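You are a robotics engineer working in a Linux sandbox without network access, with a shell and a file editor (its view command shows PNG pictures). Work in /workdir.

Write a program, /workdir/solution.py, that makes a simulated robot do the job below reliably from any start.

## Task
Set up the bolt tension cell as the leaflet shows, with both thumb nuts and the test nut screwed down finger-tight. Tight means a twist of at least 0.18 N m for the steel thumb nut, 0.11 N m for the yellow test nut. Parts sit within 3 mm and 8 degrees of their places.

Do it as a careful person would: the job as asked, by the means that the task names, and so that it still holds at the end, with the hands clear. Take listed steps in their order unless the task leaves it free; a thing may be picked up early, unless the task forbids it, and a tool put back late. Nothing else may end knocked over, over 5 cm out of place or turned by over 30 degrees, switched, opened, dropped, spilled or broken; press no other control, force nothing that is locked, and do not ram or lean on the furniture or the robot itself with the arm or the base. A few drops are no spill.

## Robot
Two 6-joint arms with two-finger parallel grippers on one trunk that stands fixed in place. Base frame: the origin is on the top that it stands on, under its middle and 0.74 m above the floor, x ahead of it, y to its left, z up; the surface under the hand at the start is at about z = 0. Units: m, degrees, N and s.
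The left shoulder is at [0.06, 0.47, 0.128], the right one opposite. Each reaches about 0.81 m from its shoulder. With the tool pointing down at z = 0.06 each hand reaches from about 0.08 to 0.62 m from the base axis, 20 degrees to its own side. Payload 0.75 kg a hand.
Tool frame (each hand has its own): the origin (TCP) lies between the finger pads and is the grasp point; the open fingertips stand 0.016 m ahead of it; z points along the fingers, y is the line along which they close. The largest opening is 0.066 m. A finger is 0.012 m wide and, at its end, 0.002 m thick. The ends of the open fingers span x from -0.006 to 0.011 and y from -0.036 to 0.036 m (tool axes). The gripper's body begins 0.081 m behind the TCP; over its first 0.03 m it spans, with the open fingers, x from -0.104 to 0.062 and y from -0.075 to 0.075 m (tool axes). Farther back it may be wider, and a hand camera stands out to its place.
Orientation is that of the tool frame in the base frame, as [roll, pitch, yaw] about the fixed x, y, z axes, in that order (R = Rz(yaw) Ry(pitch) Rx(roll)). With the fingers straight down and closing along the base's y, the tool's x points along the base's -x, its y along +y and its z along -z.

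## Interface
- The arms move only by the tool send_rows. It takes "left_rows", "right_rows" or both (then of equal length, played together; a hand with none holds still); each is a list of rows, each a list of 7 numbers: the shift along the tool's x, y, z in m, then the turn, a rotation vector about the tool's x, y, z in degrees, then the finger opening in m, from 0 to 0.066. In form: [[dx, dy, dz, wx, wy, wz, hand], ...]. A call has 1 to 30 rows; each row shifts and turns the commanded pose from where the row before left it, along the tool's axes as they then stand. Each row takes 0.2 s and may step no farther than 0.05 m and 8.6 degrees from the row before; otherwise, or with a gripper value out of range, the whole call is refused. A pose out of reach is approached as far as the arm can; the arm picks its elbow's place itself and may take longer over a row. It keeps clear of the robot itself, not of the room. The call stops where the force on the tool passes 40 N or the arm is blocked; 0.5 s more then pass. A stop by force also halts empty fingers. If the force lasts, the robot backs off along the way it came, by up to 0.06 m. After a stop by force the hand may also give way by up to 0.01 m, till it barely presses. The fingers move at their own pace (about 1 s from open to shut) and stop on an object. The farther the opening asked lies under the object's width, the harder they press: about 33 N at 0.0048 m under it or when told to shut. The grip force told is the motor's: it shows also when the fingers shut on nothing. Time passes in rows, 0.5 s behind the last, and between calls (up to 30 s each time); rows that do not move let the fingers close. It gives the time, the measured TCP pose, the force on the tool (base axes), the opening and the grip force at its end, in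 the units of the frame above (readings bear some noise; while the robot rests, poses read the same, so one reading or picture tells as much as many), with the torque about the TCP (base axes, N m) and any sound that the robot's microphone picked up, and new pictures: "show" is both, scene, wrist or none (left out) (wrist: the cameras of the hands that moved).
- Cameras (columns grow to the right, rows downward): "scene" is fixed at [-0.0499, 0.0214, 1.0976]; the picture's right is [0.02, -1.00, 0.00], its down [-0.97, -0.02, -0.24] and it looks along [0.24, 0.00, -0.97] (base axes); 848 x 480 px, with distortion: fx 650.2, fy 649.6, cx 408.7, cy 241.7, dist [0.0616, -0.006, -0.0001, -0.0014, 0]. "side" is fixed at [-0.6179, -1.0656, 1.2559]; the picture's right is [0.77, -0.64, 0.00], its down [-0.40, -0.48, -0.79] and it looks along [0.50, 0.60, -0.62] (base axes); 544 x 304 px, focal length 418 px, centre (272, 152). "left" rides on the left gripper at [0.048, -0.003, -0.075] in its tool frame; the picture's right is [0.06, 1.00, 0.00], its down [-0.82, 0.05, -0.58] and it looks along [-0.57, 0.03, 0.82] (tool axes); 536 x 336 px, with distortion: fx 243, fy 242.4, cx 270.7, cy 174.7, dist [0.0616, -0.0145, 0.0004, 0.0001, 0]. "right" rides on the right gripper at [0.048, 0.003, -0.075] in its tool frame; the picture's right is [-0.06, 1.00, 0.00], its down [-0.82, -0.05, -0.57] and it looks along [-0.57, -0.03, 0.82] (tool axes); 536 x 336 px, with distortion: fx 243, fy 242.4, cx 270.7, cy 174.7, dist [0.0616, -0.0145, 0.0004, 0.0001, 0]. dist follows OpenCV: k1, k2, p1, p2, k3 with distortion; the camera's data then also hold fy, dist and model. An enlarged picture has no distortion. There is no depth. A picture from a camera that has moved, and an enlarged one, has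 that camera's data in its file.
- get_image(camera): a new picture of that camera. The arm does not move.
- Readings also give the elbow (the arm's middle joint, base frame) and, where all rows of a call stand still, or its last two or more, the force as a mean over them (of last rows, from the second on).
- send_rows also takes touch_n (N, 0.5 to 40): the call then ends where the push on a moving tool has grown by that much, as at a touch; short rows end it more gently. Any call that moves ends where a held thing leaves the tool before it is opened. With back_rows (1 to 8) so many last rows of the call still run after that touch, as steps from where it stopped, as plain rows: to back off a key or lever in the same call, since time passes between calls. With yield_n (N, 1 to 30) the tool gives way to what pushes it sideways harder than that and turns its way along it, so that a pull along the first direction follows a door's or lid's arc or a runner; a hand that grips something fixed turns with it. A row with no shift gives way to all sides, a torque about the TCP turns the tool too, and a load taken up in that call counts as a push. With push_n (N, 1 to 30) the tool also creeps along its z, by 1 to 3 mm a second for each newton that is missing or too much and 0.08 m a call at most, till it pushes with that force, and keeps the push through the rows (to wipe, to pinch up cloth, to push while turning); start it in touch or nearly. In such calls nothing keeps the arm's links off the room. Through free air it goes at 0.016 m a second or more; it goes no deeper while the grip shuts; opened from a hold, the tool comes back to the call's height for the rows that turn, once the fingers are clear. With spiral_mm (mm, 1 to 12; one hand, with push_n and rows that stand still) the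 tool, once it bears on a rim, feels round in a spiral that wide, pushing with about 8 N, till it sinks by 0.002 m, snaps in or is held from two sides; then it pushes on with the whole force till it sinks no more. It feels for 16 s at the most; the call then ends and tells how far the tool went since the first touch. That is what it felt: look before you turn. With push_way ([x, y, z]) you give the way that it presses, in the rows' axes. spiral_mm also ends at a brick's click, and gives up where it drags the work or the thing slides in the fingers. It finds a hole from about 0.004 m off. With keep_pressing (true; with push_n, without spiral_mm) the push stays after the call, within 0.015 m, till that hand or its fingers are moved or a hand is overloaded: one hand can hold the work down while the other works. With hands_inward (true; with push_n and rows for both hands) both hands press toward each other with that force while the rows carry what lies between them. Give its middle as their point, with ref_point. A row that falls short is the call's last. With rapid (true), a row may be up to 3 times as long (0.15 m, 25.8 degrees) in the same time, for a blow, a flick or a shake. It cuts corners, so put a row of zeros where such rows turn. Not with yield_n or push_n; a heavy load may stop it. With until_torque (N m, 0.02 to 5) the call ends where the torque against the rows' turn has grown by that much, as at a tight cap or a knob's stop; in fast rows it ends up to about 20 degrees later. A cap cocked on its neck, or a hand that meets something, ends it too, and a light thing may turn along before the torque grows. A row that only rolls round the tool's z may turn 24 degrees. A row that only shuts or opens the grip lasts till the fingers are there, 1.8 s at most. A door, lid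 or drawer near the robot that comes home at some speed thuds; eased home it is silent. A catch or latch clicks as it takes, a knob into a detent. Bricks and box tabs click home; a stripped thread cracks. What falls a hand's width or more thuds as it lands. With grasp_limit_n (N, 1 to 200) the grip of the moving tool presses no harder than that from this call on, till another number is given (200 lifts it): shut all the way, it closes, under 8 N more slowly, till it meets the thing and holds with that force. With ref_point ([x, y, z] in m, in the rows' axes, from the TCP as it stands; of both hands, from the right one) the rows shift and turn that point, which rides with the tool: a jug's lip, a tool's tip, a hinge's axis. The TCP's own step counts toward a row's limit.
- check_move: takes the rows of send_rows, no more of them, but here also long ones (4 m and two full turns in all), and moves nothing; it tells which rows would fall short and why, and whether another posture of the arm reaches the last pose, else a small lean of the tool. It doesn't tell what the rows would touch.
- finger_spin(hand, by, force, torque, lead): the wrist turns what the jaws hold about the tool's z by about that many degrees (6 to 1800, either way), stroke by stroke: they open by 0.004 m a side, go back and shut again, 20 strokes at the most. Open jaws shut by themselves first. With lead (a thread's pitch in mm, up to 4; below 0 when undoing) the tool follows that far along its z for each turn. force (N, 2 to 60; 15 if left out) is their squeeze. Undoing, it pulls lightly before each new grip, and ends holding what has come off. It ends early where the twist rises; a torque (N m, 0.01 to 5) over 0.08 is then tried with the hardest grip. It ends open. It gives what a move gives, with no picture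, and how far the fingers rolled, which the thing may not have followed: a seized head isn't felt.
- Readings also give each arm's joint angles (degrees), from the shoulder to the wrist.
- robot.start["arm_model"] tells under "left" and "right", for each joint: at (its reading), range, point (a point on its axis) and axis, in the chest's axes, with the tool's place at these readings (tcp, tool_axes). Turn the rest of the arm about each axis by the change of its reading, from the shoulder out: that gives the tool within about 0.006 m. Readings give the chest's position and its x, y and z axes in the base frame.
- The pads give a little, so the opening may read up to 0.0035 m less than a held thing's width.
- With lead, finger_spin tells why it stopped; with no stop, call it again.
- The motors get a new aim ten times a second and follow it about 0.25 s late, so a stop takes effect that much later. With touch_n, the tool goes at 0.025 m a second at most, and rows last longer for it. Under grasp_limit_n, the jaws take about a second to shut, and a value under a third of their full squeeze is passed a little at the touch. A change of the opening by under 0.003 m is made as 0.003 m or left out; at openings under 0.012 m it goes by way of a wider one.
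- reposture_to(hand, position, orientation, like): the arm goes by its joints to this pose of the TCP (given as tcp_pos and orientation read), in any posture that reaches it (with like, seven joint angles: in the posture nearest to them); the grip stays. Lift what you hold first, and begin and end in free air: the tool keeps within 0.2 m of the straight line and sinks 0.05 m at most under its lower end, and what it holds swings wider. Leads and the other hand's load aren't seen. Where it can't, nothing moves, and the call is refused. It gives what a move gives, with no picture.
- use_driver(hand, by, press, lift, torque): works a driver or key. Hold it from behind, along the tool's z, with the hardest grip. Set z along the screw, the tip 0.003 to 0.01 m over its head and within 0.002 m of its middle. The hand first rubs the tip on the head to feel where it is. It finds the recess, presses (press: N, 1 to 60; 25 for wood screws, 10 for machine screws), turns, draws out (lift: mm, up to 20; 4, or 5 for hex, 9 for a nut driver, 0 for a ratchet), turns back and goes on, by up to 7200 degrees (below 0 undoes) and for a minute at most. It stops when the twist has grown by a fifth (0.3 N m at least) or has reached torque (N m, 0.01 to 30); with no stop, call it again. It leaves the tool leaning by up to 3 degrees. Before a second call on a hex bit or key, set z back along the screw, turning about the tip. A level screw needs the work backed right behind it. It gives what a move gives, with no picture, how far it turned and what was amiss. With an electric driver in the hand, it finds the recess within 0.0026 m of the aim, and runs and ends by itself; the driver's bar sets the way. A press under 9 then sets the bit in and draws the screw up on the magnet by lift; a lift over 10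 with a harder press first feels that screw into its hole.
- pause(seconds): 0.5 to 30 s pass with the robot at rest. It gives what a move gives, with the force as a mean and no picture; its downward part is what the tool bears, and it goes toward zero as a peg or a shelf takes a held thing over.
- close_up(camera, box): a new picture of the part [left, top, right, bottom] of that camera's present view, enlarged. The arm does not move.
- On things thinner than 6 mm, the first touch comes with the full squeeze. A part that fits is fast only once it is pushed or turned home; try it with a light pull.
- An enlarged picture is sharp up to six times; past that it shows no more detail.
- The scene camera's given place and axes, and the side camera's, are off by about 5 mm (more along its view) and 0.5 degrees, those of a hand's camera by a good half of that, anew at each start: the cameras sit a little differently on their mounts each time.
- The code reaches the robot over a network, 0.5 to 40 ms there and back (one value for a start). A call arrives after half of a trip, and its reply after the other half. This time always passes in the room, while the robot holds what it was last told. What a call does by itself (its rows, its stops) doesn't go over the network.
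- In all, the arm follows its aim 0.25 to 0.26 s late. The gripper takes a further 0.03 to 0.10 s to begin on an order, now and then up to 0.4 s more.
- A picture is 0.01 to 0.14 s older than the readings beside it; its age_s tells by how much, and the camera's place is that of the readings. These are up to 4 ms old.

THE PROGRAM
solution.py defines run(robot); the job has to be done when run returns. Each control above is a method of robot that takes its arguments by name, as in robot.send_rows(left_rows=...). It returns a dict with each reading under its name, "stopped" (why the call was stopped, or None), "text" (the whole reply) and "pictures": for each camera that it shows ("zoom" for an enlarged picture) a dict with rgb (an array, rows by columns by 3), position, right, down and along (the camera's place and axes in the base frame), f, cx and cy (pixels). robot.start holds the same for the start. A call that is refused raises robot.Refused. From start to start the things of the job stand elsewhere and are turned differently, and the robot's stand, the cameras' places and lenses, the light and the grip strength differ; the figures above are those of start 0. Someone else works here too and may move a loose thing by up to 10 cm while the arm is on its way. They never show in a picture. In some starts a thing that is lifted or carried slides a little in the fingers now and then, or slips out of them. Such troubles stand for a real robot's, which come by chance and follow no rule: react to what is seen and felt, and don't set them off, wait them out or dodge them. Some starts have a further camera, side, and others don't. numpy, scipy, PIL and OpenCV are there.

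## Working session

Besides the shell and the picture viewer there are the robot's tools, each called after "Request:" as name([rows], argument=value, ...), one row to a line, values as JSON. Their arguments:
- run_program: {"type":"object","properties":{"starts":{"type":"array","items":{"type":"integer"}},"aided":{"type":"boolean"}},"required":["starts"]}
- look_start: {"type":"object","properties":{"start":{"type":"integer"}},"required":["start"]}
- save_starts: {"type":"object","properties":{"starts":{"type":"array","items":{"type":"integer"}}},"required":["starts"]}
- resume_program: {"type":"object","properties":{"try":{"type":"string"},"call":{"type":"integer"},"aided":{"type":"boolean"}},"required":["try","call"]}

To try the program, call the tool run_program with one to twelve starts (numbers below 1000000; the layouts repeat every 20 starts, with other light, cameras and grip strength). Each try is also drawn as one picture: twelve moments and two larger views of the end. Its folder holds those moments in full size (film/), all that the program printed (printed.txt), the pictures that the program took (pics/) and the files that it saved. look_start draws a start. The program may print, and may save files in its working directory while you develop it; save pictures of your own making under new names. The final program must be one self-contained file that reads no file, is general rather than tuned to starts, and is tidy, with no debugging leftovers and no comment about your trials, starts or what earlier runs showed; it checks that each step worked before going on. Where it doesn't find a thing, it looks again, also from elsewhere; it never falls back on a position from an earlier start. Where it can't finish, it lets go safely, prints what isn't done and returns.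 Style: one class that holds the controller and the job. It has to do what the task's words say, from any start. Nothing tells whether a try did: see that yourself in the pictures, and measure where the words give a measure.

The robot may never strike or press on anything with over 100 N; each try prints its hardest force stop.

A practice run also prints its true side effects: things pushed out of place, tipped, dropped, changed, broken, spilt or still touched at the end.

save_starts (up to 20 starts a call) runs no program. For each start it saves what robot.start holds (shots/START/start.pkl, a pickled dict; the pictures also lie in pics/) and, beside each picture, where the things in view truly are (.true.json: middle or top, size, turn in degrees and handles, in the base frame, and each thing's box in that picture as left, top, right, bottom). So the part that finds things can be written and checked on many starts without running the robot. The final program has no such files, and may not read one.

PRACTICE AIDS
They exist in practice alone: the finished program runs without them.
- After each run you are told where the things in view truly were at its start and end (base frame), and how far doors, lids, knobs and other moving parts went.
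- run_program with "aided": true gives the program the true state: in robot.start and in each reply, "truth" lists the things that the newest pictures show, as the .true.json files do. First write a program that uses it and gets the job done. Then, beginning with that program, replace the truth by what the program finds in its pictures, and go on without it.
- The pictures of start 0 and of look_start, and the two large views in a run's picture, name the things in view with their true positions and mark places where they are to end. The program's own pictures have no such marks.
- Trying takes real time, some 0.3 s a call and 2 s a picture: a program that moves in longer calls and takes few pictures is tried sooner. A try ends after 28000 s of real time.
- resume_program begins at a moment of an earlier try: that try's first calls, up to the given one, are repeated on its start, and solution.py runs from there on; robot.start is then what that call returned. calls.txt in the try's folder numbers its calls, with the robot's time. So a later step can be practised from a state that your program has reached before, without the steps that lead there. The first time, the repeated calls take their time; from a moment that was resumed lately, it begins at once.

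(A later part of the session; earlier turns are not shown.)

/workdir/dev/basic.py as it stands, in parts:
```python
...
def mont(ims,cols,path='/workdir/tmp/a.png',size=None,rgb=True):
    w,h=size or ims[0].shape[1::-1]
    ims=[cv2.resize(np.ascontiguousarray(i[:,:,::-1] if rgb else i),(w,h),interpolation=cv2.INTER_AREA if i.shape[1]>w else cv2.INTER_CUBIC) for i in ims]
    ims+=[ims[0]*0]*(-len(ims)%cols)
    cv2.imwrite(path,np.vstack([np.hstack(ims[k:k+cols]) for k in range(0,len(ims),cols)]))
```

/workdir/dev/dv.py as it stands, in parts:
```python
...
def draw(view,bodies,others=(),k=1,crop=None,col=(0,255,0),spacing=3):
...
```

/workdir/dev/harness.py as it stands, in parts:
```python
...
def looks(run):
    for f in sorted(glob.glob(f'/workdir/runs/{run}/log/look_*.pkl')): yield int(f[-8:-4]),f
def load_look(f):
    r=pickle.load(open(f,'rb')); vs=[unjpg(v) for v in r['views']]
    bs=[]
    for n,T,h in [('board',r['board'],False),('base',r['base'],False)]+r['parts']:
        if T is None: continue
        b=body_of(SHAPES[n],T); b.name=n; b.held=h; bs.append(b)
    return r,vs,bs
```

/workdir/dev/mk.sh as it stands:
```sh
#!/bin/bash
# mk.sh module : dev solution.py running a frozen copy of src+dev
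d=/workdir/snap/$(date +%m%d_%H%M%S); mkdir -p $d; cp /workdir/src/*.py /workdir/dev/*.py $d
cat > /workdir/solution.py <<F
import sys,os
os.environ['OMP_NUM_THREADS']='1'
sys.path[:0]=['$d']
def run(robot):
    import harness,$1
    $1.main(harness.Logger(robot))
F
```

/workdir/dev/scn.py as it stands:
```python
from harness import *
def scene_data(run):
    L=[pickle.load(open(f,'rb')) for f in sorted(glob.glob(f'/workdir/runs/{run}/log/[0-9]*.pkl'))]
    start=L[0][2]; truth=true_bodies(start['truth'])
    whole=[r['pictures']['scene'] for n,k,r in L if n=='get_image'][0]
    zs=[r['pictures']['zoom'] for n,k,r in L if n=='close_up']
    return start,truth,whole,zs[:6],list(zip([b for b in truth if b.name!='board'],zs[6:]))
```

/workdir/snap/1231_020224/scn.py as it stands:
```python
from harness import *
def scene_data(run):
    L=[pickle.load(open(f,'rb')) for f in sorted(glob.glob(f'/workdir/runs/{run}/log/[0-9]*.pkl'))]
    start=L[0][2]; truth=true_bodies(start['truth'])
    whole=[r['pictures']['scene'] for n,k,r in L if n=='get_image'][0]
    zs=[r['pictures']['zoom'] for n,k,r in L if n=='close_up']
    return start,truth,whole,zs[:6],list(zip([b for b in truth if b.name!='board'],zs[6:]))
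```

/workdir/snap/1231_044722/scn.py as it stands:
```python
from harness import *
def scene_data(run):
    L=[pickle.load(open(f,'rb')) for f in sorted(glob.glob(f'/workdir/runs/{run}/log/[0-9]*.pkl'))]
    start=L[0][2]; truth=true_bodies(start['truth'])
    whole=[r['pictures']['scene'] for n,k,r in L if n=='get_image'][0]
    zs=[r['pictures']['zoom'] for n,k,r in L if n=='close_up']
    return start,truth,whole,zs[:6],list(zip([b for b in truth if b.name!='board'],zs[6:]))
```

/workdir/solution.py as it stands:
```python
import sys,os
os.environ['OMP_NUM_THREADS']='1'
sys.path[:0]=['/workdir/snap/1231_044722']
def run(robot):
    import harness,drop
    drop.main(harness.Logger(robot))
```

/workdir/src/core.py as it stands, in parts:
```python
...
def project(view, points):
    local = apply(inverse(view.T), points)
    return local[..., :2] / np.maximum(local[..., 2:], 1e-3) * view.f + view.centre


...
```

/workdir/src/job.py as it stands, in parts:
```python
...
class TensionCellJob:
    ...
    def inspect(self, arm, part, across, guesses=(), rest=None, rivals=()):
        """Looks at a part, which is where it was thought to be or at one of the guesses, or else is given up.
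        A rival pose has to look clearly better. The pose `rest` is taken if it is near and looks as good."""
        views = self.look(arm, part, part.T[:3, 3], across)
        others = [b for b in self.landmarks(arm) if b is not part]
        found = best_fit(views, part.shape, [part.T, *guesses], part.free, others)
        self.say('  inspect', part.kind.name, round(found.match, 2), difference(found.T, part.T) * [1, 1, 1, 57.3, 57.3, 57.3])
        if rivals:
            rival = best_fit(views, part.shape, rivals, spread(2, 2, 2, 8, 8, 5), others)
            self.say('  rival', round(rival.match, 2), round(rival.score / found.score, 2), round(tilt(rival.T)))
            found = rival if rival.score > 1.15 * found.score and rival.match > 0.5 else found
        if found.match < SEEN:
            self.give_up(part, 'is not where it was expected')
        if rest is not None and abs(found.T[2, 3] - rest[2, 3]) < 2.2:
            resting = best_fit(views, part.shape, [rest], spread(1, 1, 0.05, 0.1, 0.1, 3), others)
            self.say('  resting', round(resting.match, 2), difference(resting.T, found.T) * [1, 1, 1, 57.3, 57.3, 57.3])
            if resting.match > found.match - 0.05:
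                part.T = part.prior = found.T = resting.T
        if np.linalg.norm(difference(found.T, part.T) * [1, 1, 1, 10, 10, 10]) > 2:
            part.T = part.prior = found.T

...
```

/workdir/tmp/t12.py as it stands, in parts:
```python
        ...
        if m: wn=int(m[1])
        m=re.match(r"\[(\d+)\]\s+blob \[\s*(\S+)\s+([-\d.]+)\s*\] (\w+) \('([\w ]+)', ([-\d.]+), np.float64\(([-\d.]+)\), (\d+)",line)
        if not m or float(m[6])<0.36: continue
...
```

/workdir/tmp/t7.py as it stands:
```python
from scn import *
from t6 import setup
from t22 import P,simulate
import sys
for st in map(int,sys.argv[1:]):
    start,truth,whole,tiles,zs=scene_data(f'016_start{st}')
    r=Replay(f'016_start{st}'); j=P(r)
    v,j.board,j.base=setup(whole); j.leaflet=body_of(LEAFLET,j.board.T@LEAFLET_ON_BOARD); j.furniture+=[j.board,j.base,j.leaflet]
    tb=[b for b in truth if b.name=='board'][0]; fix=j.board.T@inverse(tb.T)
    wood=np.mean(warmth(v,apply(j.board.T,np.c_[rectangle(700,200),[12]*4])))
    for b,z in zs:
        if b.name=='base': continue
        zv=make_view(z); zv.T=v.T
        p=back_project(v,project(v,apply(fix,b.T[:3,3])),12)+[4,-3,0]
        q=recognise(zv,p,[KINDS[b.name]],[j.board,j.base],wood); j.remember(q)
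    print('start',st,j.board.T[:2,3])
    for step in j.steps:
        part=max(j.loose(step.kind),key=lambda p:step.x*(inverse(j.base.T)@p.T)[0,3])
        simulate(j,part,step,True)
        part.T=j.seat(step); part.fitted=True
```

```bash
cd /workdir; cat py; ./py tmp/t7.py 20 24 26 28 29 30 33 35 38 39 2>&1 | sed 's/np.float64//g' | cut -c1-200
```

```text
#!/bin/bash
rm -f /workdir/tmp/a.png
cd /workdir; PYTHONPATH=/workdir/dev:/workdir/src:$PYTHONPATH OMP_NUM_THREADS=1 OPENBLAS_NUM_THREADS=1 exec python3 "$@"
start 20 [302.42 -39.02]
   holder    direct left w 28 [159.83 164.52  18.83] 28 -> [302.42 -39.02  36.  ] 0 tool tilt 18 10 gc 0.3 clr [(11.8), (4.2)] 0.0s
start 24 [309.05 -36.99]
   ring      direct left w 43.4 [457.71 216.75  17.53] 20 -> [309.05 -36.99  59.  ] 0 tool tilt 0 20 gc 1.2 clr [(1.7), (7.3)] 0.1s
start 26 [310.44 -43.87]
   ring      direct left w 43.4 [459.41 284.38  17.69] 20 -> [310.44 -43.87  59.  ] 0 tool tilt 10 10 gc 0.3 clr [(7.9), (7.2)] 0.1s
start 28 [313.87 -41.67]
   sleeve    MOVE left w 18 [161.65  90.17   8.96] 90 -> [239.18 -10.91  34.5 ] 0 tool tilt 35 55 gc 2.8 clr [(2.7), (5.1)] 2.6s
start 29 [312.56  65.43]
   thumb nut MOVE right w 26 [169.88 -99.55  13.05] 90 -> [207.84 -54.81  23.55] 0 tool tilt 38 55 gc 4.1 clr [(1.8), (4.8)] 1.5s
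   test nut  MOVE right w 18 [ 395.68 -348.87    5.4 ] 0 -> [207.77 -24.81  21.4 ] 0 tool tilt 0 0 gc 0.0 clr [(0.7), (6.7)] 0.9s
start 30 [315.8  -36.41]
   ring      direct left w 43.4 [460.36 259.15  18.11] 22 -> [315.8  -36.41  59.  ] 0 tool tilt 12 10 gc 0.3 clr [(6.6), (7.2)] 0.1s
start 33 [313.85 -35.81]
   ring      direct left w 43.4 [455.53 280.87  18.91] 25 -> [313.85 -35.81  59.  ] 0 tool tilt 15 10 gc 0.3 clr [(5.7), (7.2)] 0.1s
start 35 [313.16 -33.42]
   holder    MOVE left w 36 [157.07 197.11  14.  ] 90 -> [207.98  56.36  28.  ] 0 tool tilt 50 40 gc 2.8 clr [(5.3), (17.9)] 1.7s
start 38 [306.99 -36.05]
   ring      direct left w 43.4 [449.03 216.24  18.58] 24 -> [306.99 -36.05  59.  ] 0 tool tilt 4 20 gc 1.2 clr [(3.4), (7.3)] 0.1s
   test nut  MOVE right w 20.8 [ 451.16 -299.31    9.  ] 90 -> [201.99 -36.14  21.4 ] 0 tool tilt 35 55 gc 8.8 clr [(2.0), (2.5)] 1.9s
start 39 [309.93 -83.59]
   thumb nut MOVE left w 26 [267.07 241.78  19.55] 0 -> [204.8    6.25  23.55] 0 tool tilt 0 0 gc 0.0 clr [(5.0), (9.0)] 0.9s
   bush      MOVE left w 22 [470.86 246.98  10.96] 90 -> [204.8    6.25  28.  ] 0 tool tilt 45 45 gc 2.8 clr [(2.4), (12.1)] 1.9s
   test nut  MOVE right w 20.8 [ 450.86 -386.95    9.  ] 90 -> [204.89 -53.75  21.4 ] 0 tool tilt 35 55 gc 8.8 clr [(2.8), (2.5)] 1.5s
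```

```bash
cd /workdir; sed -i 's/round(rival.score \/ found.score, 2)/round(rival.score, 1), round(found.score, 1)/' src/job.py; dev/mk.sh drop; cat solution.py
```

```text
import sys,os
os.environ['OMP_NUM_THREADS']='1'
sys.path[:0]=['/workdir/snap/1231_072509']
def run(robot):
    import harness,drop
    drop.main(harness.Logger(robot))
```

Request:
run_program(starts=[140,142,146,147,150,153,154,156,157,159])

```text
start 140: the program ran to its end; ended at 1453 s after 1006 calls; force stops 0; side effects: none; picture: runs/024_start140/film.png
truly, at the start (base frame, m): bolt head holder middle [0.168, 0.168, 0.019], turned 2.0 degrees; yellow test bolt middle [0.402, 0.067, 0.046], turned 132.0 degrees; load cell ring middle [0.403, 0.197, 0.023], turned -78.0 degrees; cell spacer sleeve middle [0.307, 0.167, 0.031], turned -9.0 degrees; cell spacer sleeve middle [0.276, -0.348, 0.031], turned 38.0 degrees; bearing plate middle [0.365, -0.235, 0.025], turned -90.0 degrees; brass bolt bush middle [0.402, 0.353, 0.024], turned 101.0 degrees; hardened washer middle [0.27, -0.185, 0.023], turned -90.0 degrees; steel thumb nut middle [0.244, 0.314, 0.02], turned -86.0 degrees; steel thumb nut middle [0.204, -0.161, 0.02], turned -172.0 degrees; yellow test nut middle [0.402, -0.419, 0.017], turned -136.0 degrees; tension cell base middle [0.31, -0.035, 0.05], turned -90.0 degrees; tension cell work board middle [0.31, -0.035, 0.013], turned -90.0 degrees; tension cell leaflet middle [0.545, -0.035, 0.133], turned -90.0 degrees
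truly, at the end (base frame, m): bolt head holder middle [0.31, -0.035, 0.036], turned 90.0 degrees; yellow test bolt middle [0.31, -0.035, 0.074], turned -90.0 degrees; load cell ring middle [0.31, -0.035, 0.059], turned -36.0 degrees; cell spacer sleeve middle [0.31, 0.02, 0.053], turned -50.0 degrees; cell spacer sleeve middle [0.31, -0.09, 0.053], turned 67.0 degrees; bearing plate middle [0.31, -0.035, 0.076], turned -90.0 degrees; brass bolt bush middle [0.402, 0.353, 0.024], turned 101.0 degrees; hardened washer middle [0.271, -0.186, 0.023], turned -83.0 degrees; steel thumb nut middle [0.31, 0.02, 0.094], turned 116.0 degrees; steel thumb nut middle [0.068, -0.345, 0.013], turned -144.0 degrees; yellow test nut middle [0.402, -0.419, 0.017], turned -136.0 degrees; orange cloth middle [0.279, -0.532, 0.022], its own corners [[0.346, -0.505, 0.017], [0.326, -0.617, 0.022], [0.333, -0.561, 0.052], [0.242, -0.446, 0.001]], 22% lying open
holder: the holder lies another way than it seemed
bolt: dropped on purpose
bolt: the bolt is not found
bolt: the bolt lies another way than it seemed
ring: dropped on purpose
sleeve: dropped on purpose
plate: dropped on purpose
thumb nut: dropped on purpose
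thumb nut: something holds the right arm up
thumb nut: something holds the right arm up
thumb nut: something holds the right arm up
thumb nut: something holds the right arm up
thumb nut: something holds the right arm up
thumb nut: something holds the right arm up
thumb nut: something holds the right arm up
thumb nut: something holds the right arm up
thumb nut: something holds the right arm up
thumb nut: something holds the right arm up
thumb nut: something holds the right arm up
thumb nut: something holds the right arm up
thumb nut: something holds the right arm up
thumb nut: something holds the right arm up
thumb nut: something holds the right arm up
Giving up: the thumb nut could not be fitted
something holds the right arm up
Not done: thumb nut, bush, washer, test nut

start 142: the program ran to its end; ended at 3103 s after 2917 calls; force stops 0; side effects: none; picture: runs/024_start142/film.png
truly, at the start (base frame, m): bolt head holder middle [0.273, 0.329, 0.024], turned 153.0 degrees; yellow test bolt middle [0.416, 0.117, 0.046], turned 95.0 degrees; load cell ring middle [0.419, 0.369, 0.023], turned -147.0 degrees; cell spacer sleeve middle [0.316, 0.209, 0.031], turned -13.0 degrees; cell spacer sleeve middle [0.233, -0.241, 0.031], turned -20.0 degrees; bearing plate middle [0.365, -0.135, 0.025], turned -90.0 degrees; brass bolt bush middle [0.328, 0.379, 0.024], turned -153.0 degrees; hardened washer middle [0.27, -0.085, 0.023], turned -90.0 degrees; steel thumb nut middle [0.207, 0.364, 0.02], turned 54.0 degrees; steel thumb nut middle [0.203, -0.124, 0.02], turned -14.0 degrees; yellow test nut middle [0.417, -0.211, 0.017], turned 88.0 degrees; tension cell base middle [0.31, 0.065, 0.05], turned -90.0 degrees; tension cell work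 board middle [0.31, 0.065, 0.013], turned -90.0 degrees; tension cell leaflet middle [0.545, 0.065, 0.133], turned -90.0 degrees
truly, at the end (base frame, m): bolt head holder middle [0.31, 0.065, 0.036], turned 90.0 degrees; yellow test bolt middle [0.379, 0.05, 0.032], turned 101.0 degrees; load cell ring middle [0.419, 0.369, 0.023], turned -147.0 degrees; cell spacer sleeve middle [0.316, 0.209, 0.031], turned -13.0 degrees; cell spacer sleeve middle [0.233, -0.241, 0.031], turned -20.0 degrees; bearing plate middle [0.365, -0.135, 0.025], turned -90.0 degrees; brass bolt bush middle [0.328, 0.379, 0.024], turned -153.0 degrees; hardened washer middle [0.27, -0.085, 0.023], turned -90.0 degrees; steel thumb nut middle [0.207, 0.364, 0.02], turned 54.0 degrees; steel thumb nut middle [0.203, -0.124, 0.02], turned -14.0 degrees; yellow test nut middle [0.417, -0.211, 0.017], turned 88.0 degrees; orange cloth middle [0.279, -0.432, 0.022], its own corners [[0.346, -0.405, 0.017], [0.326, -0.517, 0.022], [0.333, -0.461, 0.052], [0.242, -0.346, 0.001]], 22% lying open
holder: dropped on purpose
bolt: dropped on purpose
bolt: the bolt is not found
bolt: the bolt is not found
bolt: the bolt is not found
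bolt: the bolt is not found
bolt: the bolt is not found
bolt: the bolt is not found
bolt: the bolt is not found
bolt: the bolt is not found
bolt: the bolt is not found
bolt: the bolt is not found
bolt: the bolt is not found
bolt: the bolt is not found
bolt: the bolt is not found
bolt: the bolt is not found
bolt: the bolt is not found
Giving up: the bolt could not be fitted
Not done: bolt, ring, sleeve, sleeve, plate, thumb nut, thumb nut, bush, washer, test nut

start 146: the program ran to its end; ended at 979 s after 602 calls; force stops 0; side effects: none; picture: runs/024_start146/film.png
truly, at the start (base frame, m): bolt head holder middle [0.261, 0.15, 0.024], turned 29.0 degrees; yellow test bolt middle [0.419, 0.174, 0.046], turned -24.0 degrees; load cell ring middle [0.456, 0.294, 0.018], turned -152.0 degrees; cell spacer sleeve middle [0.184, -0.002, 0.031], turned -116.0 degrees; cell spacer sleeve middle [0.188, -0.217, 0.031], turned -177.0 degrees; bearing plate middle [0.365, -0.235, 0.025], turned -90.0 degrees; brass bolt bush middle [0.337, 0.303, 0.024], turned 30.0 degrees; hardened washer middle [0.27, -0.185, 0.023], turned -90.0 degrees; steel thumb nut middle [0.255, 0.337, 0.02], turned 138.0 degrees; steel thumb nut middle [0.271, -0.142, 0.02], turned 167.0 degrees; yellow test nut middle [0.438, -0.391, 0.017], turned 33.0 degrees; tension cell base middle [0.31, -0.035, 0.05], turned -90.0 degrees; tension cell work board middle [0.31, -0.035, 0.013], turned -90.0 degrees; tension cell leaflet middle [0.545, -0.035, 0.133], turned -90.0 degrees
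truly, at the end (base frame, m): bolt head holder middle [0.31, -0.035, 0.036], turned 90.0 degrees; yellow test bolt middle [0.31, -0.035, 0.074], turned -91.0 degrees; load cell ring middle [0.31, -0.034, 0.059], turned 147.0 degrees; cell spacer sleeve middle [0.31, 0.02, 0.053], turned -106.0 degrees; cell spacer sleeve middle [0.31, -0.09, 0.053], turned -179.0 degrees; bearing plate middle [0.311, -0.036, 0.076], turned -89.0 degrees; brass bolt bush middle [0.311, -0.035, 0.082], turned -7.0 degrees; hardened washer middle [0.31, -0.035, 0.096], turned 75.0 degrees; steel thumb nut middle [0.31, 0.02, 0.094], turned -27.0 degrees; steel thumb nut middle [0.31, -0.09, 0.094], turned 29.0 degrees; yellow test nut middle [0.31, -0.035, 0.11], turned 70.0 degrees; orange cloth middle [0.279, -0.532, 0.022], its own corners [[0.346, -0.505, 0.017], [0.326, -0.617, 0.022], [0.333, -0.561, 0.052], [0.242, -0.446, 0.001]], 22% lying open
bolt: dropped on purpose
ring: dropped on purpose
sleeve: dropped on purpose
thumb nut: dropped on purpose
bush: the right arm stopped: stopped in row 1 (right hand): the held thing left the tool; the commanded pose is now the measured one
washer: dropped on purpose
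test nut: dropped on purpose
The cell is built and its three nuts are tight.

start 147: the program ran to its end; ended at 872 s after 573 calls; force stops 0; side effects: none; picture: runs/024_start147/film.png
truly, at the start (base frame, m): bolt head holder middle [0.223, 0.071, 0.024], turned -50.0 degrees; yellow test bolt middle [0.363, 0.163, 0.046], turned 63.0 degrees; load cell ring middle [0.307, 0.362, 0.023], turned 83.0 degrees; cell spacer sleeve middle [0.2, 0.249, 0.031], turned -31.0 degrees; cell spacer sleeve middle [0.228, -0.402, 0.031], turned -98.0 degrees; bearing plate middle [0.365, -0.235, 0.025], turned -90.0 degrees; brass bolt bush middle [0.432, 0.213, 0.024], turned -99.0 degrees; hardened washer middle [0.27, -0.185, 0.023], turned -90.0 degrees; steel thumb nut middle [0.2, 0.303, 0.02], turned -115.0 degrees; steel thumb nut middle [0.29, -0.245, 0.02], turned -123.0 degrees; yellow test nut middle [0.439, -0.318, 0.017], turned 164.0 degrees; tension cell base middle [0.31, -0.035, 0.05], turned -90.0 degrees; tension cell work board middle [0.31, -0.035, 0.013], turned -90.0 degrees; tension cell leaflet middle [0.545, -0.035, 0.133], turned -90.0 degrees
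truly, at the end (base frame, m): bolt head holder middle [0.31, -0.035, 0.036], turned -90.0 degrees; yellow test bolt middle [0.31, -0.036, 0.074], turned 30.0 degrees; load cell ring middle [0.311, -0.036, 0.059], turned 59.0 degrees; cell spacer sleeve middle [0.311, 0.02, 0.053], turned -34.0 degrees; cell spacer sleeve middle [0.311, -0.09, 0.053], turned -49.0 degrees; bearing plate middle [0.31, -0.036, 0.076], turned -90.0 degrees; brass bolt bush middle [0.311, -0.036, 0.083], turned -126.0 degrees; hardened washer middle [0.31, -0.036, 0.097], turned -84.0 degrees; steel thumb nut middle [0.31, 0.02, 0.094], turned 137.0 degrees; steel thumb nut middle [0.31, -0.09, 0.094], turned 107.0 degrees; yellow test nut middle [0.31, -0.036, 0.112], turned 3.0 degrees; orange cloth middle [0.279, -0.532, 0.022], its own corners [[0.346, -0.505, 0.017], [0.326, -0.617, 0.022], [0.333, -0.561, 0.052], [0.242, -0.446, 0.001]], 22% lying open
ring: dropped on purpose
sleeve: dropped on purpose
thumb nut: dropped on purpose
bush: dropped on purpose
washer: dropped on purpose
test nut: dropped on purpose
The cell is built and its three nuts are tight.

start 150: the program ran to its end; ended at 3793 s after 4625 calls; force stops 0; side effects: cell washer on the floor; picture: runs/024_start150/film.png
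truly, at the start (base frame, m): bolt head holder middle [0.247, 0.254, 0.024], turned -141.0 degrees; yellow test bolt middle [0.404, 0.029, 0.046], turned -158.0 degrees; load cell ring middle [0.455, 0.26, 0.018], turned -165.0 degrees; cell spacer sleeve middle [0.198, 0.226, 0.031], turned 32.0 degrees; cell spacer sleeve middle [0.234, -0.23, 0.031], turned 160.0 degrees; bearing plate middle [0.365, -0.235, 0.025], turned -90.0 degrees; brass bolt bush middle [0.31, 0.283, 0.024], turned -85.0 degrees; hardened washer middle [0.27, -0.185, 0.023], turned -90.0 degrees; steel thumb nut middle [0.188, 0.268, 0.02], turned 180.0 degrees; steel thumb nut middle [0.237, -0.354, 0.02], turned -113.0 degrees; yellow test nut middle [0.433, -0.42, 0.017], turned 97.0 degrees; tension cell base middle [0.31, -0.035, 0.05], turned -90.0 degrees; tension cell work board middle [0.31, -0.035, 0.013], turned -90.0 degrees; tension cell leaflet middle [0.545, -0.035, 0.133], turned -90.0 degrees
truly, at the end (base frame, m): bolt head holder middle [0.31, -0.035, 0.036], turned 90.0 degrees; yellow test bolt middle [0.31, -0.035, 0.074], turned 30.0 degrees; load cell ring middle [0.311, -0.036, 0.059], turned -165.0 degrees; cell spacer sleeve middle [0.311, 0.02, 0.053], turned 26.0 degrees; cell spacer sleeve middle [0.31, -0.09, 0.053], turned -9.0 degrees; bearing plate middle [0.31, -0.035, 0.076], turned -90.0 degrees; brass bolt bush middle [0.311, -0.036, 0.082], turned -105.0 degrees; hardened washer middle [-0.936, -0.584, -0.726], turned 34.0 degrees; steel thumb nut middle [0.31, 0.02, 0.095], turned -21.0 degrees; steel thumb nut middle [0.31, -0.09, 0.094], turned 130.0 degrees; yellow test nut middle [0.433, -0.42, 0.017], turned 97.0 degrees; orange cloth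 middle [0.279, -0.532, 0.022], its own corners [[0.346, -0.505, 0.017], [0.326, -0.617, 0.022], [0.333, -0.561, 0.052], [0.242, -0.446, 0.001]], 22% lying open
holder: the left arm stopped: stopped in row 4 (left hand): the held thing left the tool; the commanded pose is now the measured one
bolt: dropped on purpose
ring: the ring is not where it was expected
ring: the ring is not where it was expected
sleeve: dropped on purpose
plate: dropped on purpose
thumb nut: dropped on purpose
washer: dropped on purpose
washer: the washer is not found
washer: the washer is not found
washer: the washer is not found
washer: the washer is not found
washer: the washer is not found
washer: the washer is not found
washer: the washer is not found
washer: the washer is not found
washer: the washer cannot be taken where it seems to be
washer: the washer is not found
washer: the washer is not found
washer: the washer is not found
washer: the washer is not found
washer: the washer is not found
washer: the washer is not found
Giving up: the washer could not be fitted
Not done: washer, test nut

start 153: the program ran to its end; ended at 1955 s after 1297 calls; force stops 0; side effects: none; picture: runs/024_start153/film.png
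truly, at the start (base frame, m): bolt head holder middle [0.186, -0.002, 0.024], turned 39.0 degrees; yellow test bolt middle [0.42, 0.174, 0.046], turned -118.0 degrees; load cell ring middle [0.451, 0.282, 0.019], turned 121.0 degrees; cell spacer sleeve middle [0.307, 0.117, 0.031], turned 57.0 degrees; cell spacer sleeve middle [0.185, -0.232, 0.031], turned 42.0 degrees; bearing plate middle [0.365, -0.235, 0.025], turned -90.0 degrees; brass bolt bush middle [0.327, 0.327, 0.024], turned 27.0 degrees; hardened washer middle [0.27, -0.185, 0.023], turned -90.0 degrees; steel thumb nut middle [0.214, 0.269, 0.02], turned -102.0 degrees; steel thumb nut middle [0.253, -0.348, 0.02], turned 76.0 degrees; yellow test nut middle [0.374, -0.38, 0.017], turned 38.0 degrees; tension cell base middle [0.31, -0.035, 0.05], turned -90.0 degrees; tension cell work board middle [0.31, -0.035, 0.013], turned -90.0 degrees; tension cell leaflet middle [0.545, -0.035, 0.133], turned -90.0 degrees
truly, at the end (base frame, m): bolt head holder middle [0.31, -0.035, 0.036], turned 90.0 degrees; yellow test bolt middle [0.31, -0.035, 0.074], turned -150.0 degrees; load cell ring middle [0.311, -0.036, 0.059], turned -160.0 degrees; cell spacer sleeve middle [0.311, 0.02, 0.053], turned 35.0 degrees; cell spacer sleeve middle [0.309, -0.09, 0.053], turned 34.0 degrees; bearing plate middle [0.334, -0.113, 0.039], turned -121.0 degrees; brass bolt bush middle [0.327, 0.327, 0.024], turned 27.0 degrees; hardened washer middle [0.27, -0.185, 0.023], turned -90.0 degrees; steel thumb nut middle [0.214, 0.269, 0.02], turned -102.0 degrees; steel thumb nut middle [0.253, -0.348, 0.02], turned 76.0 degrees; yellow test nut middle [0.374, -0.38, 0.017], turned 38.0 degrees; orange cloth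 middle [0.279, -0.532, 0.022], its own corners [[0.346, -0.505, 0.017], [0.326, -0.617, 0.022], [0.333, -0.561, 0.052], [0.242, -0.446, 0.001]], 22% lying open
bolt: dropped on purpose
ring: the ring is not where it was expected
sleeve: dropped on purpose
plate: dropped on purpose
plate: the plate cannot be taken where it seems to be
plate: the plate cannot be taken where it seems to be
plate: the plate cannot be taken where it seems to be
plate: the plate cannot be taken where it seems to be
plate: the plate cannot be taken where it seems to be
plate: the plate cannot be taken where it seems to be
plate: the plate cannot be taken where it seems to be
plate: the plate cannot be taken where it seems to be
plate: the plate cannot be taken where it seems to be
plate: the plate cannot be taken where it seems to be
plate: the plate cannot be taken where it seems to be
plate: the plate cannot be taken where it seems to be
plate: the plate cannot be taken where it seems to be
plate: the plate cannot be taken where it seems to be
plate: the plate cannot be taken where it seems to be
Giving up: the plate could not be fitted
Not done: plate, thumb nut, thumb nut, bush, washer, test nut

start 154: the program ran to its end; ended at 1002 s after 647 calls; force stops 0; side effects: none; picture: runs/024_start154/film.png
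truly, at the start (base frame, m): bolt head holder middle [0.295, 0.242, 0.024], turned 61.0 degrees; yellow test bolt middle [0.347, 0.254, 0.046], turned 75.0 degrees; load cell ring middle [0.427, 0.331, 0.023], turned 47.0 degrees; cell spacer sleeve middle [0.222, 0.213, 0.031], turned -113.0 degrees; cell spacer sleeve middle [0.221, -0.269, 0.031], turned -161.0 degrees; bearing plate middle [0.365, -0.135, 0.025], turned -90.0 degrees; brass bolt bush middle [0.377, 0.441, 0.024], turned -136.0 degrees; hardened washer middle [0.27, -0.085, 0.023], turned -90.0 degrees; steel thumb nut middle [0.274, 0.411, 0.02], turned 149.0 degrees; steel thumb nut middle [0.187, -0.177, 0.02], turned 114.0 degrees; yellow test nut middle [0.413, -0.275, 0.017], turned 5.0 degrees; tension cell base middle [0.31, 0.065, 0.05], turned -90.0 degrees; tension cell work board middle [0.31, 0.065, 0.013], turned -90.0 degrees; tension cell leaflet middle [0.545, 0.065, 0.133], turned -90.0 degrees
truly, at the end (base frame, m): bolt head holder middle [0.311, 0.065, 0.036], turned -90.0 degrees; yellow test bolt middle [0.311, 0.065, 0.074], turned -93.0 degrees; load cell ring middle [0.311, 0.065, 0.059], turned -2.0 degrees; cell spacer sleeve middle [0.312, 0.12, 0.053], turned 168.0 degrees; cell spacer sleeve middle [0.311, 0.01, 0.053], turned -145.0 degrees; bearing plate middle [0.311, 0.065, 0.076], turned -90.0 degrees; brass bolt bush middle [0.311, 0.065, 0.084], turned 165.0 degrees; hardened washer middle [0.311, 0.064, 0.098], turned -79.0 degrees; steel thumb nut middle [0.311, 0.12, 0.094], turned -37.0 degrees; steel thumb nut middle [0.311, 0.01, 0.094], turned 45.0 degrees; yellow test nut middle [0.311, 0.065, 0.11], turned -169.0 degrees; orange cloth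 middle [0.279, -0.432, 0.022], its own corners [[0.346, -0.405, 0.017], [0.326, -0.517, 0.022], [0.333, -0.461, 0.052], [0.242, -0.346, 0.001]], 22% lying open
holder: dropped on purpose
bolt: dropped on purpose
sleeve: dropped on purpose
thumb nut: dropped on purpose
test nut: dropped on purpose
The cell is built and its three nuts are tight.

start 156: the program ran to its end; ended at 1675 s after 1987 calls; force stops 0; side effects: none; picture: runs/024_start156/film.png
truly, at the start (base frame, m): bolt head holder middle [0.225, 0.022, 0.024], turned -54.0 degrees; yellow test bolt middle [0.382, 0.011, 0.046], turned 77.0 degrees; load cell ring middle [0.394, 0.233, 0.023], turned -178.0 degrees; cell spacer sleeve middle [0.19, 0.115, 0.031], turned 110.0 degrees; cell spacer sleeve middle [0.208, -0.296, 0.031], turned 31.0 degrees; bearing plate middle [0.365, -0.235, 0.025], turned -90.0 degrees; brass bolt bush middle [0.364, 0.358, 0.024], turned 155.0 degrees; hardened washer middle [0.27, -0.185, 0.023], turned -90.0 degrees; steel thumb nut middle [0.299, 0.359, 0.02], turned 159.0 degrees; steel thumb nut middle [0.212, -0.188, 0.02], turned -74.0 degrees; yellow test nut middle [0.429, -0.308, 0.017], turned 163.0 degrees; tension cell base middle [0.31, -0.035, 0.05], turned -90.0 degrees; tension cell work board middle [0.31, -0.035, 0.013], turned -90.0 degrees; tension cell leaflet middle [0.545, -0.022, 0.133], turned -90.0 degrees
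truly, at the end (base frame, m): bolt head holder middle [0.31, -0.035, 0.036], turned -90.0 degrees; yellow test bolt middle [0.31, -0.035, 0.074], turned 90.0 degrees; load cell ring middle [0.31, -0.036, 0.059], turned 141.0 degrees; cell spacer sleeve middle [0.31, 0.02, 0.053], turned 125.0 degrees; cell spacer sleeve middle [0.311, -0.09, 0.053], turned 47.0 degrees; bearing plate middle [0.31, -0.035, 0.076], turned -91.0 degrees; brass bolt bush middle [0.311, -0.035, 0.083], turned 120.0 degrees; hardened washer middle [0.289, -0.099, 0.036], turned 54.0 degrees; steel thumb nut middle [0.31, 0.02, 0.094], turned -16.0 degrees; steel thumb nut middle [0.31, -0.09, 0.094], turned 173.0 degrees; yellow test nut middle [0.429, -0.308, 0.017], turned 162.0 degrees; orange cloth middle [0.279, -0.532, 0.022], its own corners [[0.346, -0.505, 0.017], [0.326, -0.617, 0.022], [0.333, -0.561, 0.052], [0.242, -0.446, 0.001]], 22% lying open
holder: dropped on purpose
bolt: dropped on purpose
ring: dropped on purpose
plate: dropped on purpose
thumb nut: dropped on purpose
washer: dropped on purpose
washer: the washer is not where it was expected
washer: the washer is not where it was expected
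washer: the washer is not where it was expected
washer: the washer is not where it was expected
washer: the washer is not where it was expected
washer: the washer is not where it was expected
washer: the washer is not where it was expected
washer: the washer is not where it was expected
washer: the washer is not where it was expected
washer: the washer is not where it was expected
washer: the washer is not where it was expected
washer: the washer is not where it was expected
washer: the washer is not where it was expected
washer: the washer is not where it was expected
washer: the washer is not where it was expected
Giving up: the washer could not be fitted
Not done: washer, test nut

start 157: the program ran to its end; ended at 1008 s after 698 calls; force stops 0; side effects: none; picture: runs/024_start157/film.png
truly, at the start (base frame, m): bolt head holder middle [0.245, 0.255, 0.024], turned 66.0 degrees; yellow test bolt middle [0.384, -0.125, 0.046], turned -5.0 degrees; load cell ring middle [0.398, 0.219, 0.023], turned 85.0 degrees; cell spacer sleeve middle [0.29, 0.16, 0.031], turned -52.0 degrees; cell spacer sleeve middle [0.24, -0.369, 0.031], turned -149.0 degrees; bearing plate middle [0.365, -0.235, 0.025], turned -90.0 degrees; brass bolt bush middle [0.405, 0.322, 0.024], turned 116.0 degrees; hardened washer middle [0.27, -0.185, 0.023], turned -90.0 degrees; steel thumb nut middle [0.265, 0.345, 0.02], turned 16.0 degrees; steel thumb nut middle [0.217, -0.28, 0.02], turned 51.0 degrees; yellow test nut middle [0.363, -0.382, 0.017], turned -154.0 degrees; tension cell base middle [0.31, -0.035, 0.05], turned -90.0 degrees; tension cell work board middle [0.31, -0.035, 0.013], turned -90.0 degrees; tension cell leaflet middle [0.549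, -0.03, 0.133], turned -90.0 degrees
truly, at the end (base frame, m): bolt head holder middle [0.31, -0.035, 0.036], turned 90.0 degrees; yellow test bolt middle [0.31, -0.035, 0.074], turned 29.0 degrees; load cell ring middle [0.31, -0.035, 0.059], turned 63.0 degrees; cell spacer sleeve middle [0.311, 0.021, 0.053], turned -34.0 degrees; bearing plate middle [0.31, -0.035, 0.076], turned -90.0 degrees; brass bolt bush middle [0.31, -0.034, 0.082], turned -74.0 degrees; hardened washer middle [0.31, -0.034, 0.096], turned -92.0 degrees; steel thumb nut middle [0.31, 0.02, 0.094], turned -157.0 degrees; steel thumb nut middle [0.31, -0.09, 0.094], turned -22.0 degrees; yellow test nut middle [0.31, -0.035, 0.11], turned 131.0 degrees; orange cloth middle [0.279, -0.532, 0.022], its own corners [[0.346, -0.505, 0.017], [0.326, -0.617, 0.022], [0.333, -0.561, 0.052], [0.242, -0.446, 0.001]], 22% lying open
holder: dropped on purpose
bolt: dropped on purpose
ring: dropped on purpose
sleeve: dropped on purpose
thumb nut: dropped on purpose
bush: dropped on purpose
The cell is built and its three nuts are tight.

start 159: the program ran to its end; ended at 1041 s after 687 calls; force stops 0; side effects: none; picture: runs/024_start159/film.png
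truly, at the start (base frame, m): bolt head holder middle [0.188, -0.012, 0.024], turned 28.0 degrees; yellow test bolt middle [0.387, -0.005, 0.046], turned 53.0 degrees; load cell ring middle [0.418, 0.175, 0.023], turned -74.0 degrees; cell spacer sleeve middle [0.187, -0.071, 0.031], turned -139.0 degrees; cell spacer sleeve middle [0.266, -0.19, 0.031], turned 145.0 degrees; bearing plate middle [0.365, -0.285, 0.025], turned -90.0 degrees; brass bolt bush middle [0.472, 0.245, 0.011], turned 91.0 degrees; hardened washer middle [0.27, -0.235, 0.023], turned -90.0 degrees; steel thumb nut middle [0.268, 0.24, 0.02], turned -166.0 degrees; steel thumb nut middle [0.203, -0.235, 0.02], turned 52.0 degrees; yellow test nut middle [0.45, -0.388, 0.009], turned -92.0 degrees; tension cell base middle [0.31, -0.085, 0.05], turned -90.0 degrees; tension cell work board middle [0.31, -0.085, 0.013], turned -90.0 degrees; tension cell leaflet middle [0.547, -0.091, 0.133], turned -90.0 degrees
truly, at the end (base frame, m): bolt head holder middle [0.31, -0.084, 0.036], turned 90.0 degrees; yellow test bolt middle [0.31, -0.084, 0.074], turned 88.0 degrees; load cell ring middle [0.31, -0.085, 0.059], turned -130.0 degrees; cell spacer sleeve middle [0.311, -0.03, 0.053], turned -141.0 degrees; cell spacer sleeve middle [0.31, -0.14, 0.053], turned 149.0 degrees; bearing plate middle [0.31, -0.085, 0.076], turned -90.0 degrees; brass bolt bush middle [0.31, -0.085, 0.082], turned 171.0 degrees; hardened washer middle [0.31, -0.084, 0.096], turned 82.0 degrees; steel thumb nut middle [0.31, -0.03, 0.094], turned -44.0 degrees; steel thumb nut middle [0.31, -0.14, 0.094], turned -98.0 degrees; yellow test nut middle [0.31, -0.084, 0.11], turned 67.0 degrees; orange cloth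 middle [0.279, -0.582, 0.022], its own corners [[0.346, -0.555, 0.017], [0.326, -0.667, 0.022], [0.333, -0.611, 0.052], [0.242, -0.496, 0.001]], 22% lying open
bolt: dropped on purpose
ring: dropped on purpose
sleeve: dropped on purpose
thumb nut: dropped on purpose
bush: dropped on purpose
washer: dropped on purpose
test nut: dropped on purpose
test nut: the test nut is not where it was expected
The cell is built and its three nuts are tight.
```

```bash
cd /workdir
grep -n "DROP" runs/024_start14[02]/say.txt runs/024_start15[036]/say.txt | cut -c1-150; for s in 140 142 153 156; do ls runs/024_start$s/log | grep state | tr '\n' ' '; echo; done
```

```text
runs/024_start140/say.txt:110:[128] ## DROP bolt [334.71 -18.28 103.42] 10 14
runs/024_start140/say.txt:491:[538] ## DROP ring [343.18  23.39 127.21] 13 20
runs/024_start140/say.txt:578:[627] ## DROP sleeve [318.38  96.18 103.58] 8 16
runs/024_start140/say.txt:658:[710] ## DROP plate [ 362.99 -188.54   85.66] 4 21
runs/024_start140/say.txt:752:[809] ## DROP thumb nut [ 292.66 -109.31  109.73] 29 40
runs/024_start142/say.txt:59:[77] ## DROP holder [273.63 330.77  88.91] 4 29
runs/024_start142/say.txt:113:[134] ## DROP bolt [312.32  66.69 105.21] 13 13
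runs/024_start150/say.txt:121:[142] ## DROP bolt [316.16 -25.61 105.66] 9 12
runs/024_start150/say.txt:359:[390] ## DROP sleeve [ 250.82 -192.74   75.25] 5 15
runs/024_start150/say.txt:502:[538] ## DROP plate [ 330.69 -110.46  128.69] 15 24
runs/024_start150/say.txt:559:[600] ## DROP thumb nut [307.74  27.09 120.1 ] 33 36
runs/024_start150/say.txt:640:[689] ## DROP washer [302.21 -46.38 132.86] 16 20
runs/024_start153/say.txt:119:[135] ## DROP bolt [407.53 159.02  91.79] 3 22
runs/024_start153/say.txt:231:[247] ## DROP sleeve [303.74  17.68 131.6 ] 14 14
runs/024_start153/say.txt:317:[336] ## DROP plate [ 322.89 -103.26  133.17] 14 23
runs/024_start156/say.txt:64:[81] ## DROP holder [225.84  20.23  47.8 ] 1 17
runs/024_start156/say.txt:128:[149] ## DROP bolt [382.01  11.44  78.01] 1 11
runs/024_start156/say.txt:187:[210] ## DROP ring [322.37   4.18 131.27] 16 21
runs/024_start156/say.txt:299:[327] ## DROP plate [ 363.1  -219.65   63.71] 3 24
runs/024_start156/say.txt:379:[416] ## DROP thumb nut [ 223.7  -177.35   55.99] 5 37
runs/024_start156/say.txt:451:[499] ## DROP washer [306.2  -46.41 135.91] 15 18
state_0064.pkl state_0069.pkl state_0116.pkl state_0131.pkl state_0322.pkl state_0406.pkl state_0524.pkl state_0541.pkl state_0614.pkl state_0630.pkl state_0669.pkl state_0698.pkl state_0713.pkl state_0761.pkl state_0793.pkl state_0812.pkl state_0836.pkl state_0848.pkl state_0860.pkl state_0872.pkl state_0884.pkl state_0896.pkl state_0908.pkl state_0920.pkl state_0932.pkl state_0944.pkl state_0956.pkl state_0968.pkl state_0980.pkl state_0992.pkl 
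state_0063.pkl state_0080.pkl state_0121.pkl state_0137.pkl state_0325.pkl state_0507.pkl state_0692.pkl state_0876.pkl state_1061.pkl state_1243.pkl state_1423.pkl state_1608.pkl state_1796.pkl state_1982.pkl state_2170.pkl state_2357.pkl state_2544.pkl state_2729.pkl 
state_0086.pkl state_0121.pkl state_0138.pkl state_0183.pkl state_0186.pkl state_0234.pkl state_0250.pkl state_0298.pkl state_0324.pkl state_0339.pkl state_0350.pkl state_0361.pkl state_0372.pkl state_0384.pkl state_0467.pkl state_0550.pkl state_0633.pkl state_0716.pkl state_0799.pkl state_0882.pkl state_0965.pkl state_1048.pkl state_1131.pkl state_1214.pkl 
state_0069.pkl state_0084.pkl state_0134.pkl state_0152.pkl state_0197.pkl state_0213.pkl state_0256.pkl state_0289.pkl state_0315.pkl state_0330.pkl state_0373.pkl state_0402.pkl state_0419.pkl state_0455.pkl state_0485.pkl state_0502.pkl state_0689.pkl state_0780.pkl state_0872.pkl state_0965.pkl state_1058.pkl state_1151.pkl state_1242.pkl state_1335.pkl state_1427.pkl state_1521.pkl state_1614.pkl state_1707.pkl state_1801.pkl state_1894.pkl 
```

```bash
cd /workdir; n=$(grep -n "DROP thumb" runs/024_start140/say.txt | cut -d: -f1); sed -n "$n,\$p" runs/024_start140/say.txt | grep -v "blob\|still" | head -40 | cut -c1-220; echo; n=$(grep -n "DROP washer" runs/024_start156/say.txt | cut -d: -f1); sed -n "$n,\$p" runs/024_start156/say.txt | grep -v "blob\|still" | head -40 | cut -c1-220
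```

```text
[809] ## DROP thumb nut [ 292.66 -109.31  109.73] 29 40
[812] !! recover  None
[812] == checkpoint recover t 1107.4 cpu 321
[817]   look right 0.8 2746 [ 0.54  0.36 -0.54 -0.08 -0.2  -0.11] [0.09 0.08 0.13 0.04 0.05 0.03]
[817]   in the cell 0.26 [321.83 -92.13  90.42]
[820] board [319.56 -31.86   0.  ] (0.6941824708132499, 658)
[834]  found thumb nut [  80.26 -345.56   13.03] 90 0.71
[834] plan thumb nut move right 3.88 [104.19   3.74 142.62 -14.12  72.19 -12.13] [ 87.21  20.13 118.99 -80.56  40.76 122.56] [216.43 -34.63  23.55]
[836] !! recover  None
[836] == checkpoint recover t 1141.6 cpu 333
[842] board [319.77 -32.03   0.  ] (0.6937846353325854, 658)
[846] plan thumb nut move right 4.31 [104.19   3.74 142.62 -14.12  72.19 -12.13] [ 83.61  23.87 112.15 -88.13  28.57 115.04] [216.38  25.37  23.55]
[848] !! recover  None
[848] == checkpoint recover t 1163.1 cpu 336
[854] board [319.42 -31.27   0.  ] (0.6931425194056123, 658)
[858] plan thumb nut move right 4.65 [102.89  -0.57 144.85 -13.57  69.17 -13.81] [ 88.77  21.6  120.64 -88.74  44.48 131.64] [216.43 -34.63  23.55]
[860] !! recover  None
[860] == checkpoint recover t 1184.9 cpu 339
[866] board [319.53 -31.68   0.  ] (0.6935513028404995, 658)
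[870] plan thumb nut move right 4.91 [104.19   3.74 142.62 -14.12  72.19 -12.13] [ 83.61  23.87 112.15 -88.13  28.57 115.04] [216.38  25.37  23.55]
[872] !! recover  None
[872] == checkpoint recover t 1206.2 cpu 342
[878] board [319.51 -31.21   0.  ] (0.6931725468475937, 658)
[882] plan thumb nut move right 5.41 [104.19   3.02 142.48 -14.05  73.03 -12.35] [ 87.69  19.89 119.43 -80.48  41.03 122.94] [216.43 -34.63  23.55]
[884] !! recover  None
[884] == checkpoint recover t 1228.0 cpu 345
[890] board [319.67 -31.58   0.  ] (0.6935013691380503, 658)
[894] plan thumb nut move right 4.52 [104.19   3.74 142.62 -14.12  72.19 -12.13] [ 86.95  16.31 125.83 -84.24  40.19 127.14] [216.46 -64.63  23.55]
[896] !! recover  None
[896] == checkpoint recover t 1249.4 cpu 347
[902] board [319.34 -31.5    0.  ] (0.6936168044295534, 658)
[906] plan thumb nut move right 5.11 [104.19   3.74 142.62 -14.12  72.19 -12.13] [ 83.61  23.87 112.15 -88.13  28.57 115.04] [216.38  25.37  23.55]
[908] !! recover  None
[908] == checkpoint recover t 1271.1 cpu 350
[914] board [319.71 -31.52   0.  ] (0.6932901840338518, 658)
[918] plan thumb nut move right 4.75 [104.19   3.74 142.62 -14.12  72.19 -12.13] [ 83.06  19.99 119.25 -94.49  28.28 121.81] [216.41  -4.63  23.55]
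[920] !! recover  None
[920] == checkpoint recover t 1293.0 cpu 354
[926] board [319.45 -31.24   0.  ] (0.6925988235922811, 658)
[930] plan thumb nut move right 5.29 [102.89  -0.57 144.85 -13.57  69.17 -13.81] [ 88.77  21.6  120.64 -88.74  44.48 131.64] [216.43 -34.63  23.55]

[499] ## DROP washer [306.2  -46.41 135.91] 15 18
[502] !! recover  None
[502] == checkpoint recover t 792.1 cpu 151
[507]   look right 0.82 2365 [-0.45  0.15 -0.31  0.02  0.03 -0.04] [0.14 0.18 0.11 0.07 0.05 0.04]
[507]   in the cell 0.31 [310.81 -36.66  98.22]
[509] board [311.85 -35.42   0.  ] (0.7173761387682348, 688)
[594]   look right 0.74 581 [-0.54  0.54  0.02  0.09 -0.09  0.01] [0.29 0.33 0.24 0.1  0.11 0.05]
[612]   look right 0.85 632 [-0.82 -0.06  0.36  0.18 -0.04 -0.11] [0.29 0.27 0.21 0.08 0.1  0.04]
[630]   look left 0.75 660 [-0.41 -0.3   0.01 -0.12 -0.08  0.02] [0.32 0.23 0.16 0.05 0.09 0.05]
[648]   look left 0.87 425 [-0.31  0.36  0.53 -0.13  0.11 -0.01] [0.35 0.28 0.3  0.07 0.12 0.04]
[667]   look right 0.77 530 [-0.35  0.28  0.41  0.13  0.01 -0.02] [0.34 0.25 0.17 0.05 0.11 0.06]
[682]  found washer [ 304.19 -106.88   46.8 ] 71 0.66
[682] plan washer move right 18.52 [ 39.65  17.92 108.48  46.84  54.12 -81.38] [ 85.9   18.52 114.04 -48.68  46.19 -74.69] [206.34 -65.67  18.  ]
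[686]   look right 0.74 3565 [-0.24 -0.37 -0.57 -0.25 -0.09  0.17] [0.05 0.04 0.05 0.03 0.03 0.03]
[686]   inspect washer 0.71 [ 0.01 -0.03  0.03  0.06  0.01 -0.01]
[686]   rival 0.71 11.9 11.8 72
[689]   look right 0.52 2997 [-0.11 -0.11  0.19 -0.03 -0.05 -0.13] [0.05 0.04 0.05 0.04 0.03 0.03]
[689]   inspect washer -0.04 [ 0.24  1.16 -1.68  2.21  0.58  0.13]
[689] !! recover  None
[689] == checkpoint recover t 943.5 cpu 241
[694] board [312.7 -35.4   0. ] (0.7248692297368526, 688)
[776]  found washer [286.24 -89.17  82.92] 0 0.49
[776] plan washer direct right 2.04 [  63.88   17.36   92.95  -10.17   66.36 -107.52] [ 64.11  33.65  63.86  -9.49  85.8  -70.22] [311.18 -35.11  96.  ]
[780]   look right 0.66 3032 [ 0.61  0.06 -0.4   0.   -0.22  0.05] [0.05 0.06 0.09 0.04 0.04 0.03]
[780]   inspect washer -0.01 [-0.26 -1.55 -0.01  0.   -0.05  0.  ]
[780]   rival 0.02 -5.7 -6.2 18
[780] !! recover  None
[780] == checkpoint recover t 989.7 cpu 268
[786] board [312.28 -35.68   0.  ] (0.7225400362218715, 688)
[868]  found washer [286.3  -89.14  82.92] 0 0.48
[868] plan washer direct right 2.11 [59.13 19.98 87.91  0.   72.11 52.4 ] [59.95 31.31 66.9  -0.   81.78 14.64] [311.18 -35.11  96.  ]
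[872]   look right 0.65 2723 [-0.81 -0.16 -0.22  0.32 -0.26 -0.1 ] [0.12 0.16 0.13 0.08 0.07 0.03]
[872]   inspect washer 0.21 [-0.31  0.13  0.02 -0.01 -0.02 -0.  ]
[872]   rival 0.04 -5.4 -1.1 12
[872] !! recover  None
[872] == checkpoint recover t 1040.3 cpu 294
[877]   look right 0.79 2505 [-0.02  0.05 -0.07  0.04  0.16  0.09] [0.11 0.17 0.12 0.06 0.04 0.04]
[877]   in the cell 0.15 [309.36 -35.64  97.14]
[879] board [312.37 -35.2    0.  ] (0.7207454775120272, 688)
[961]  found washer [286.29 -89.16  82.92] 0 0.48
```

```bash
cd /workdir; cat > tmp/t23.py <<'E'
from harness import *
import sys
def near(run,n0,n1,pt):
    best=None
    for n,f in looks(run):
        if n0<=n<=n1:
            r,vs,bs=load_look(f); v=vs[0]
            if 'side' in r: continue
            d=np.linalg.norm(project(v,np.array(pt,float))-v.size/2)/v.f
            if v.f>2000 and (best is None or d<best[0]): best=(d,n,v,bs)
    print(run,best[1]); return best[2],best[3]
ims=[]
for run,a,b,pt in (('024_start140',820,835,(80,-345,13)),('024_start142',137,230,(379,50,32)),('024_start153',339,350,(334,-113,39)),('024_start156',509,592,(304,-107,47)),('024_start156',694,776,(289,-99,36))):
    v,bs=near(run,a,b,pt); ims.append(draw(v,bs))
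for n in (686,689):
    r,vs,bs=load_look(f'runs/024_start156/log/look_{n:04d}.pkl'); ims+=[draw(v,bs) for v in vs]
mont(ims,3)
E
./py tmp/t23.py
```

```text
024_start140 834
024_start142 156
024_start153 350
024_start156 511
024_start156 696
```

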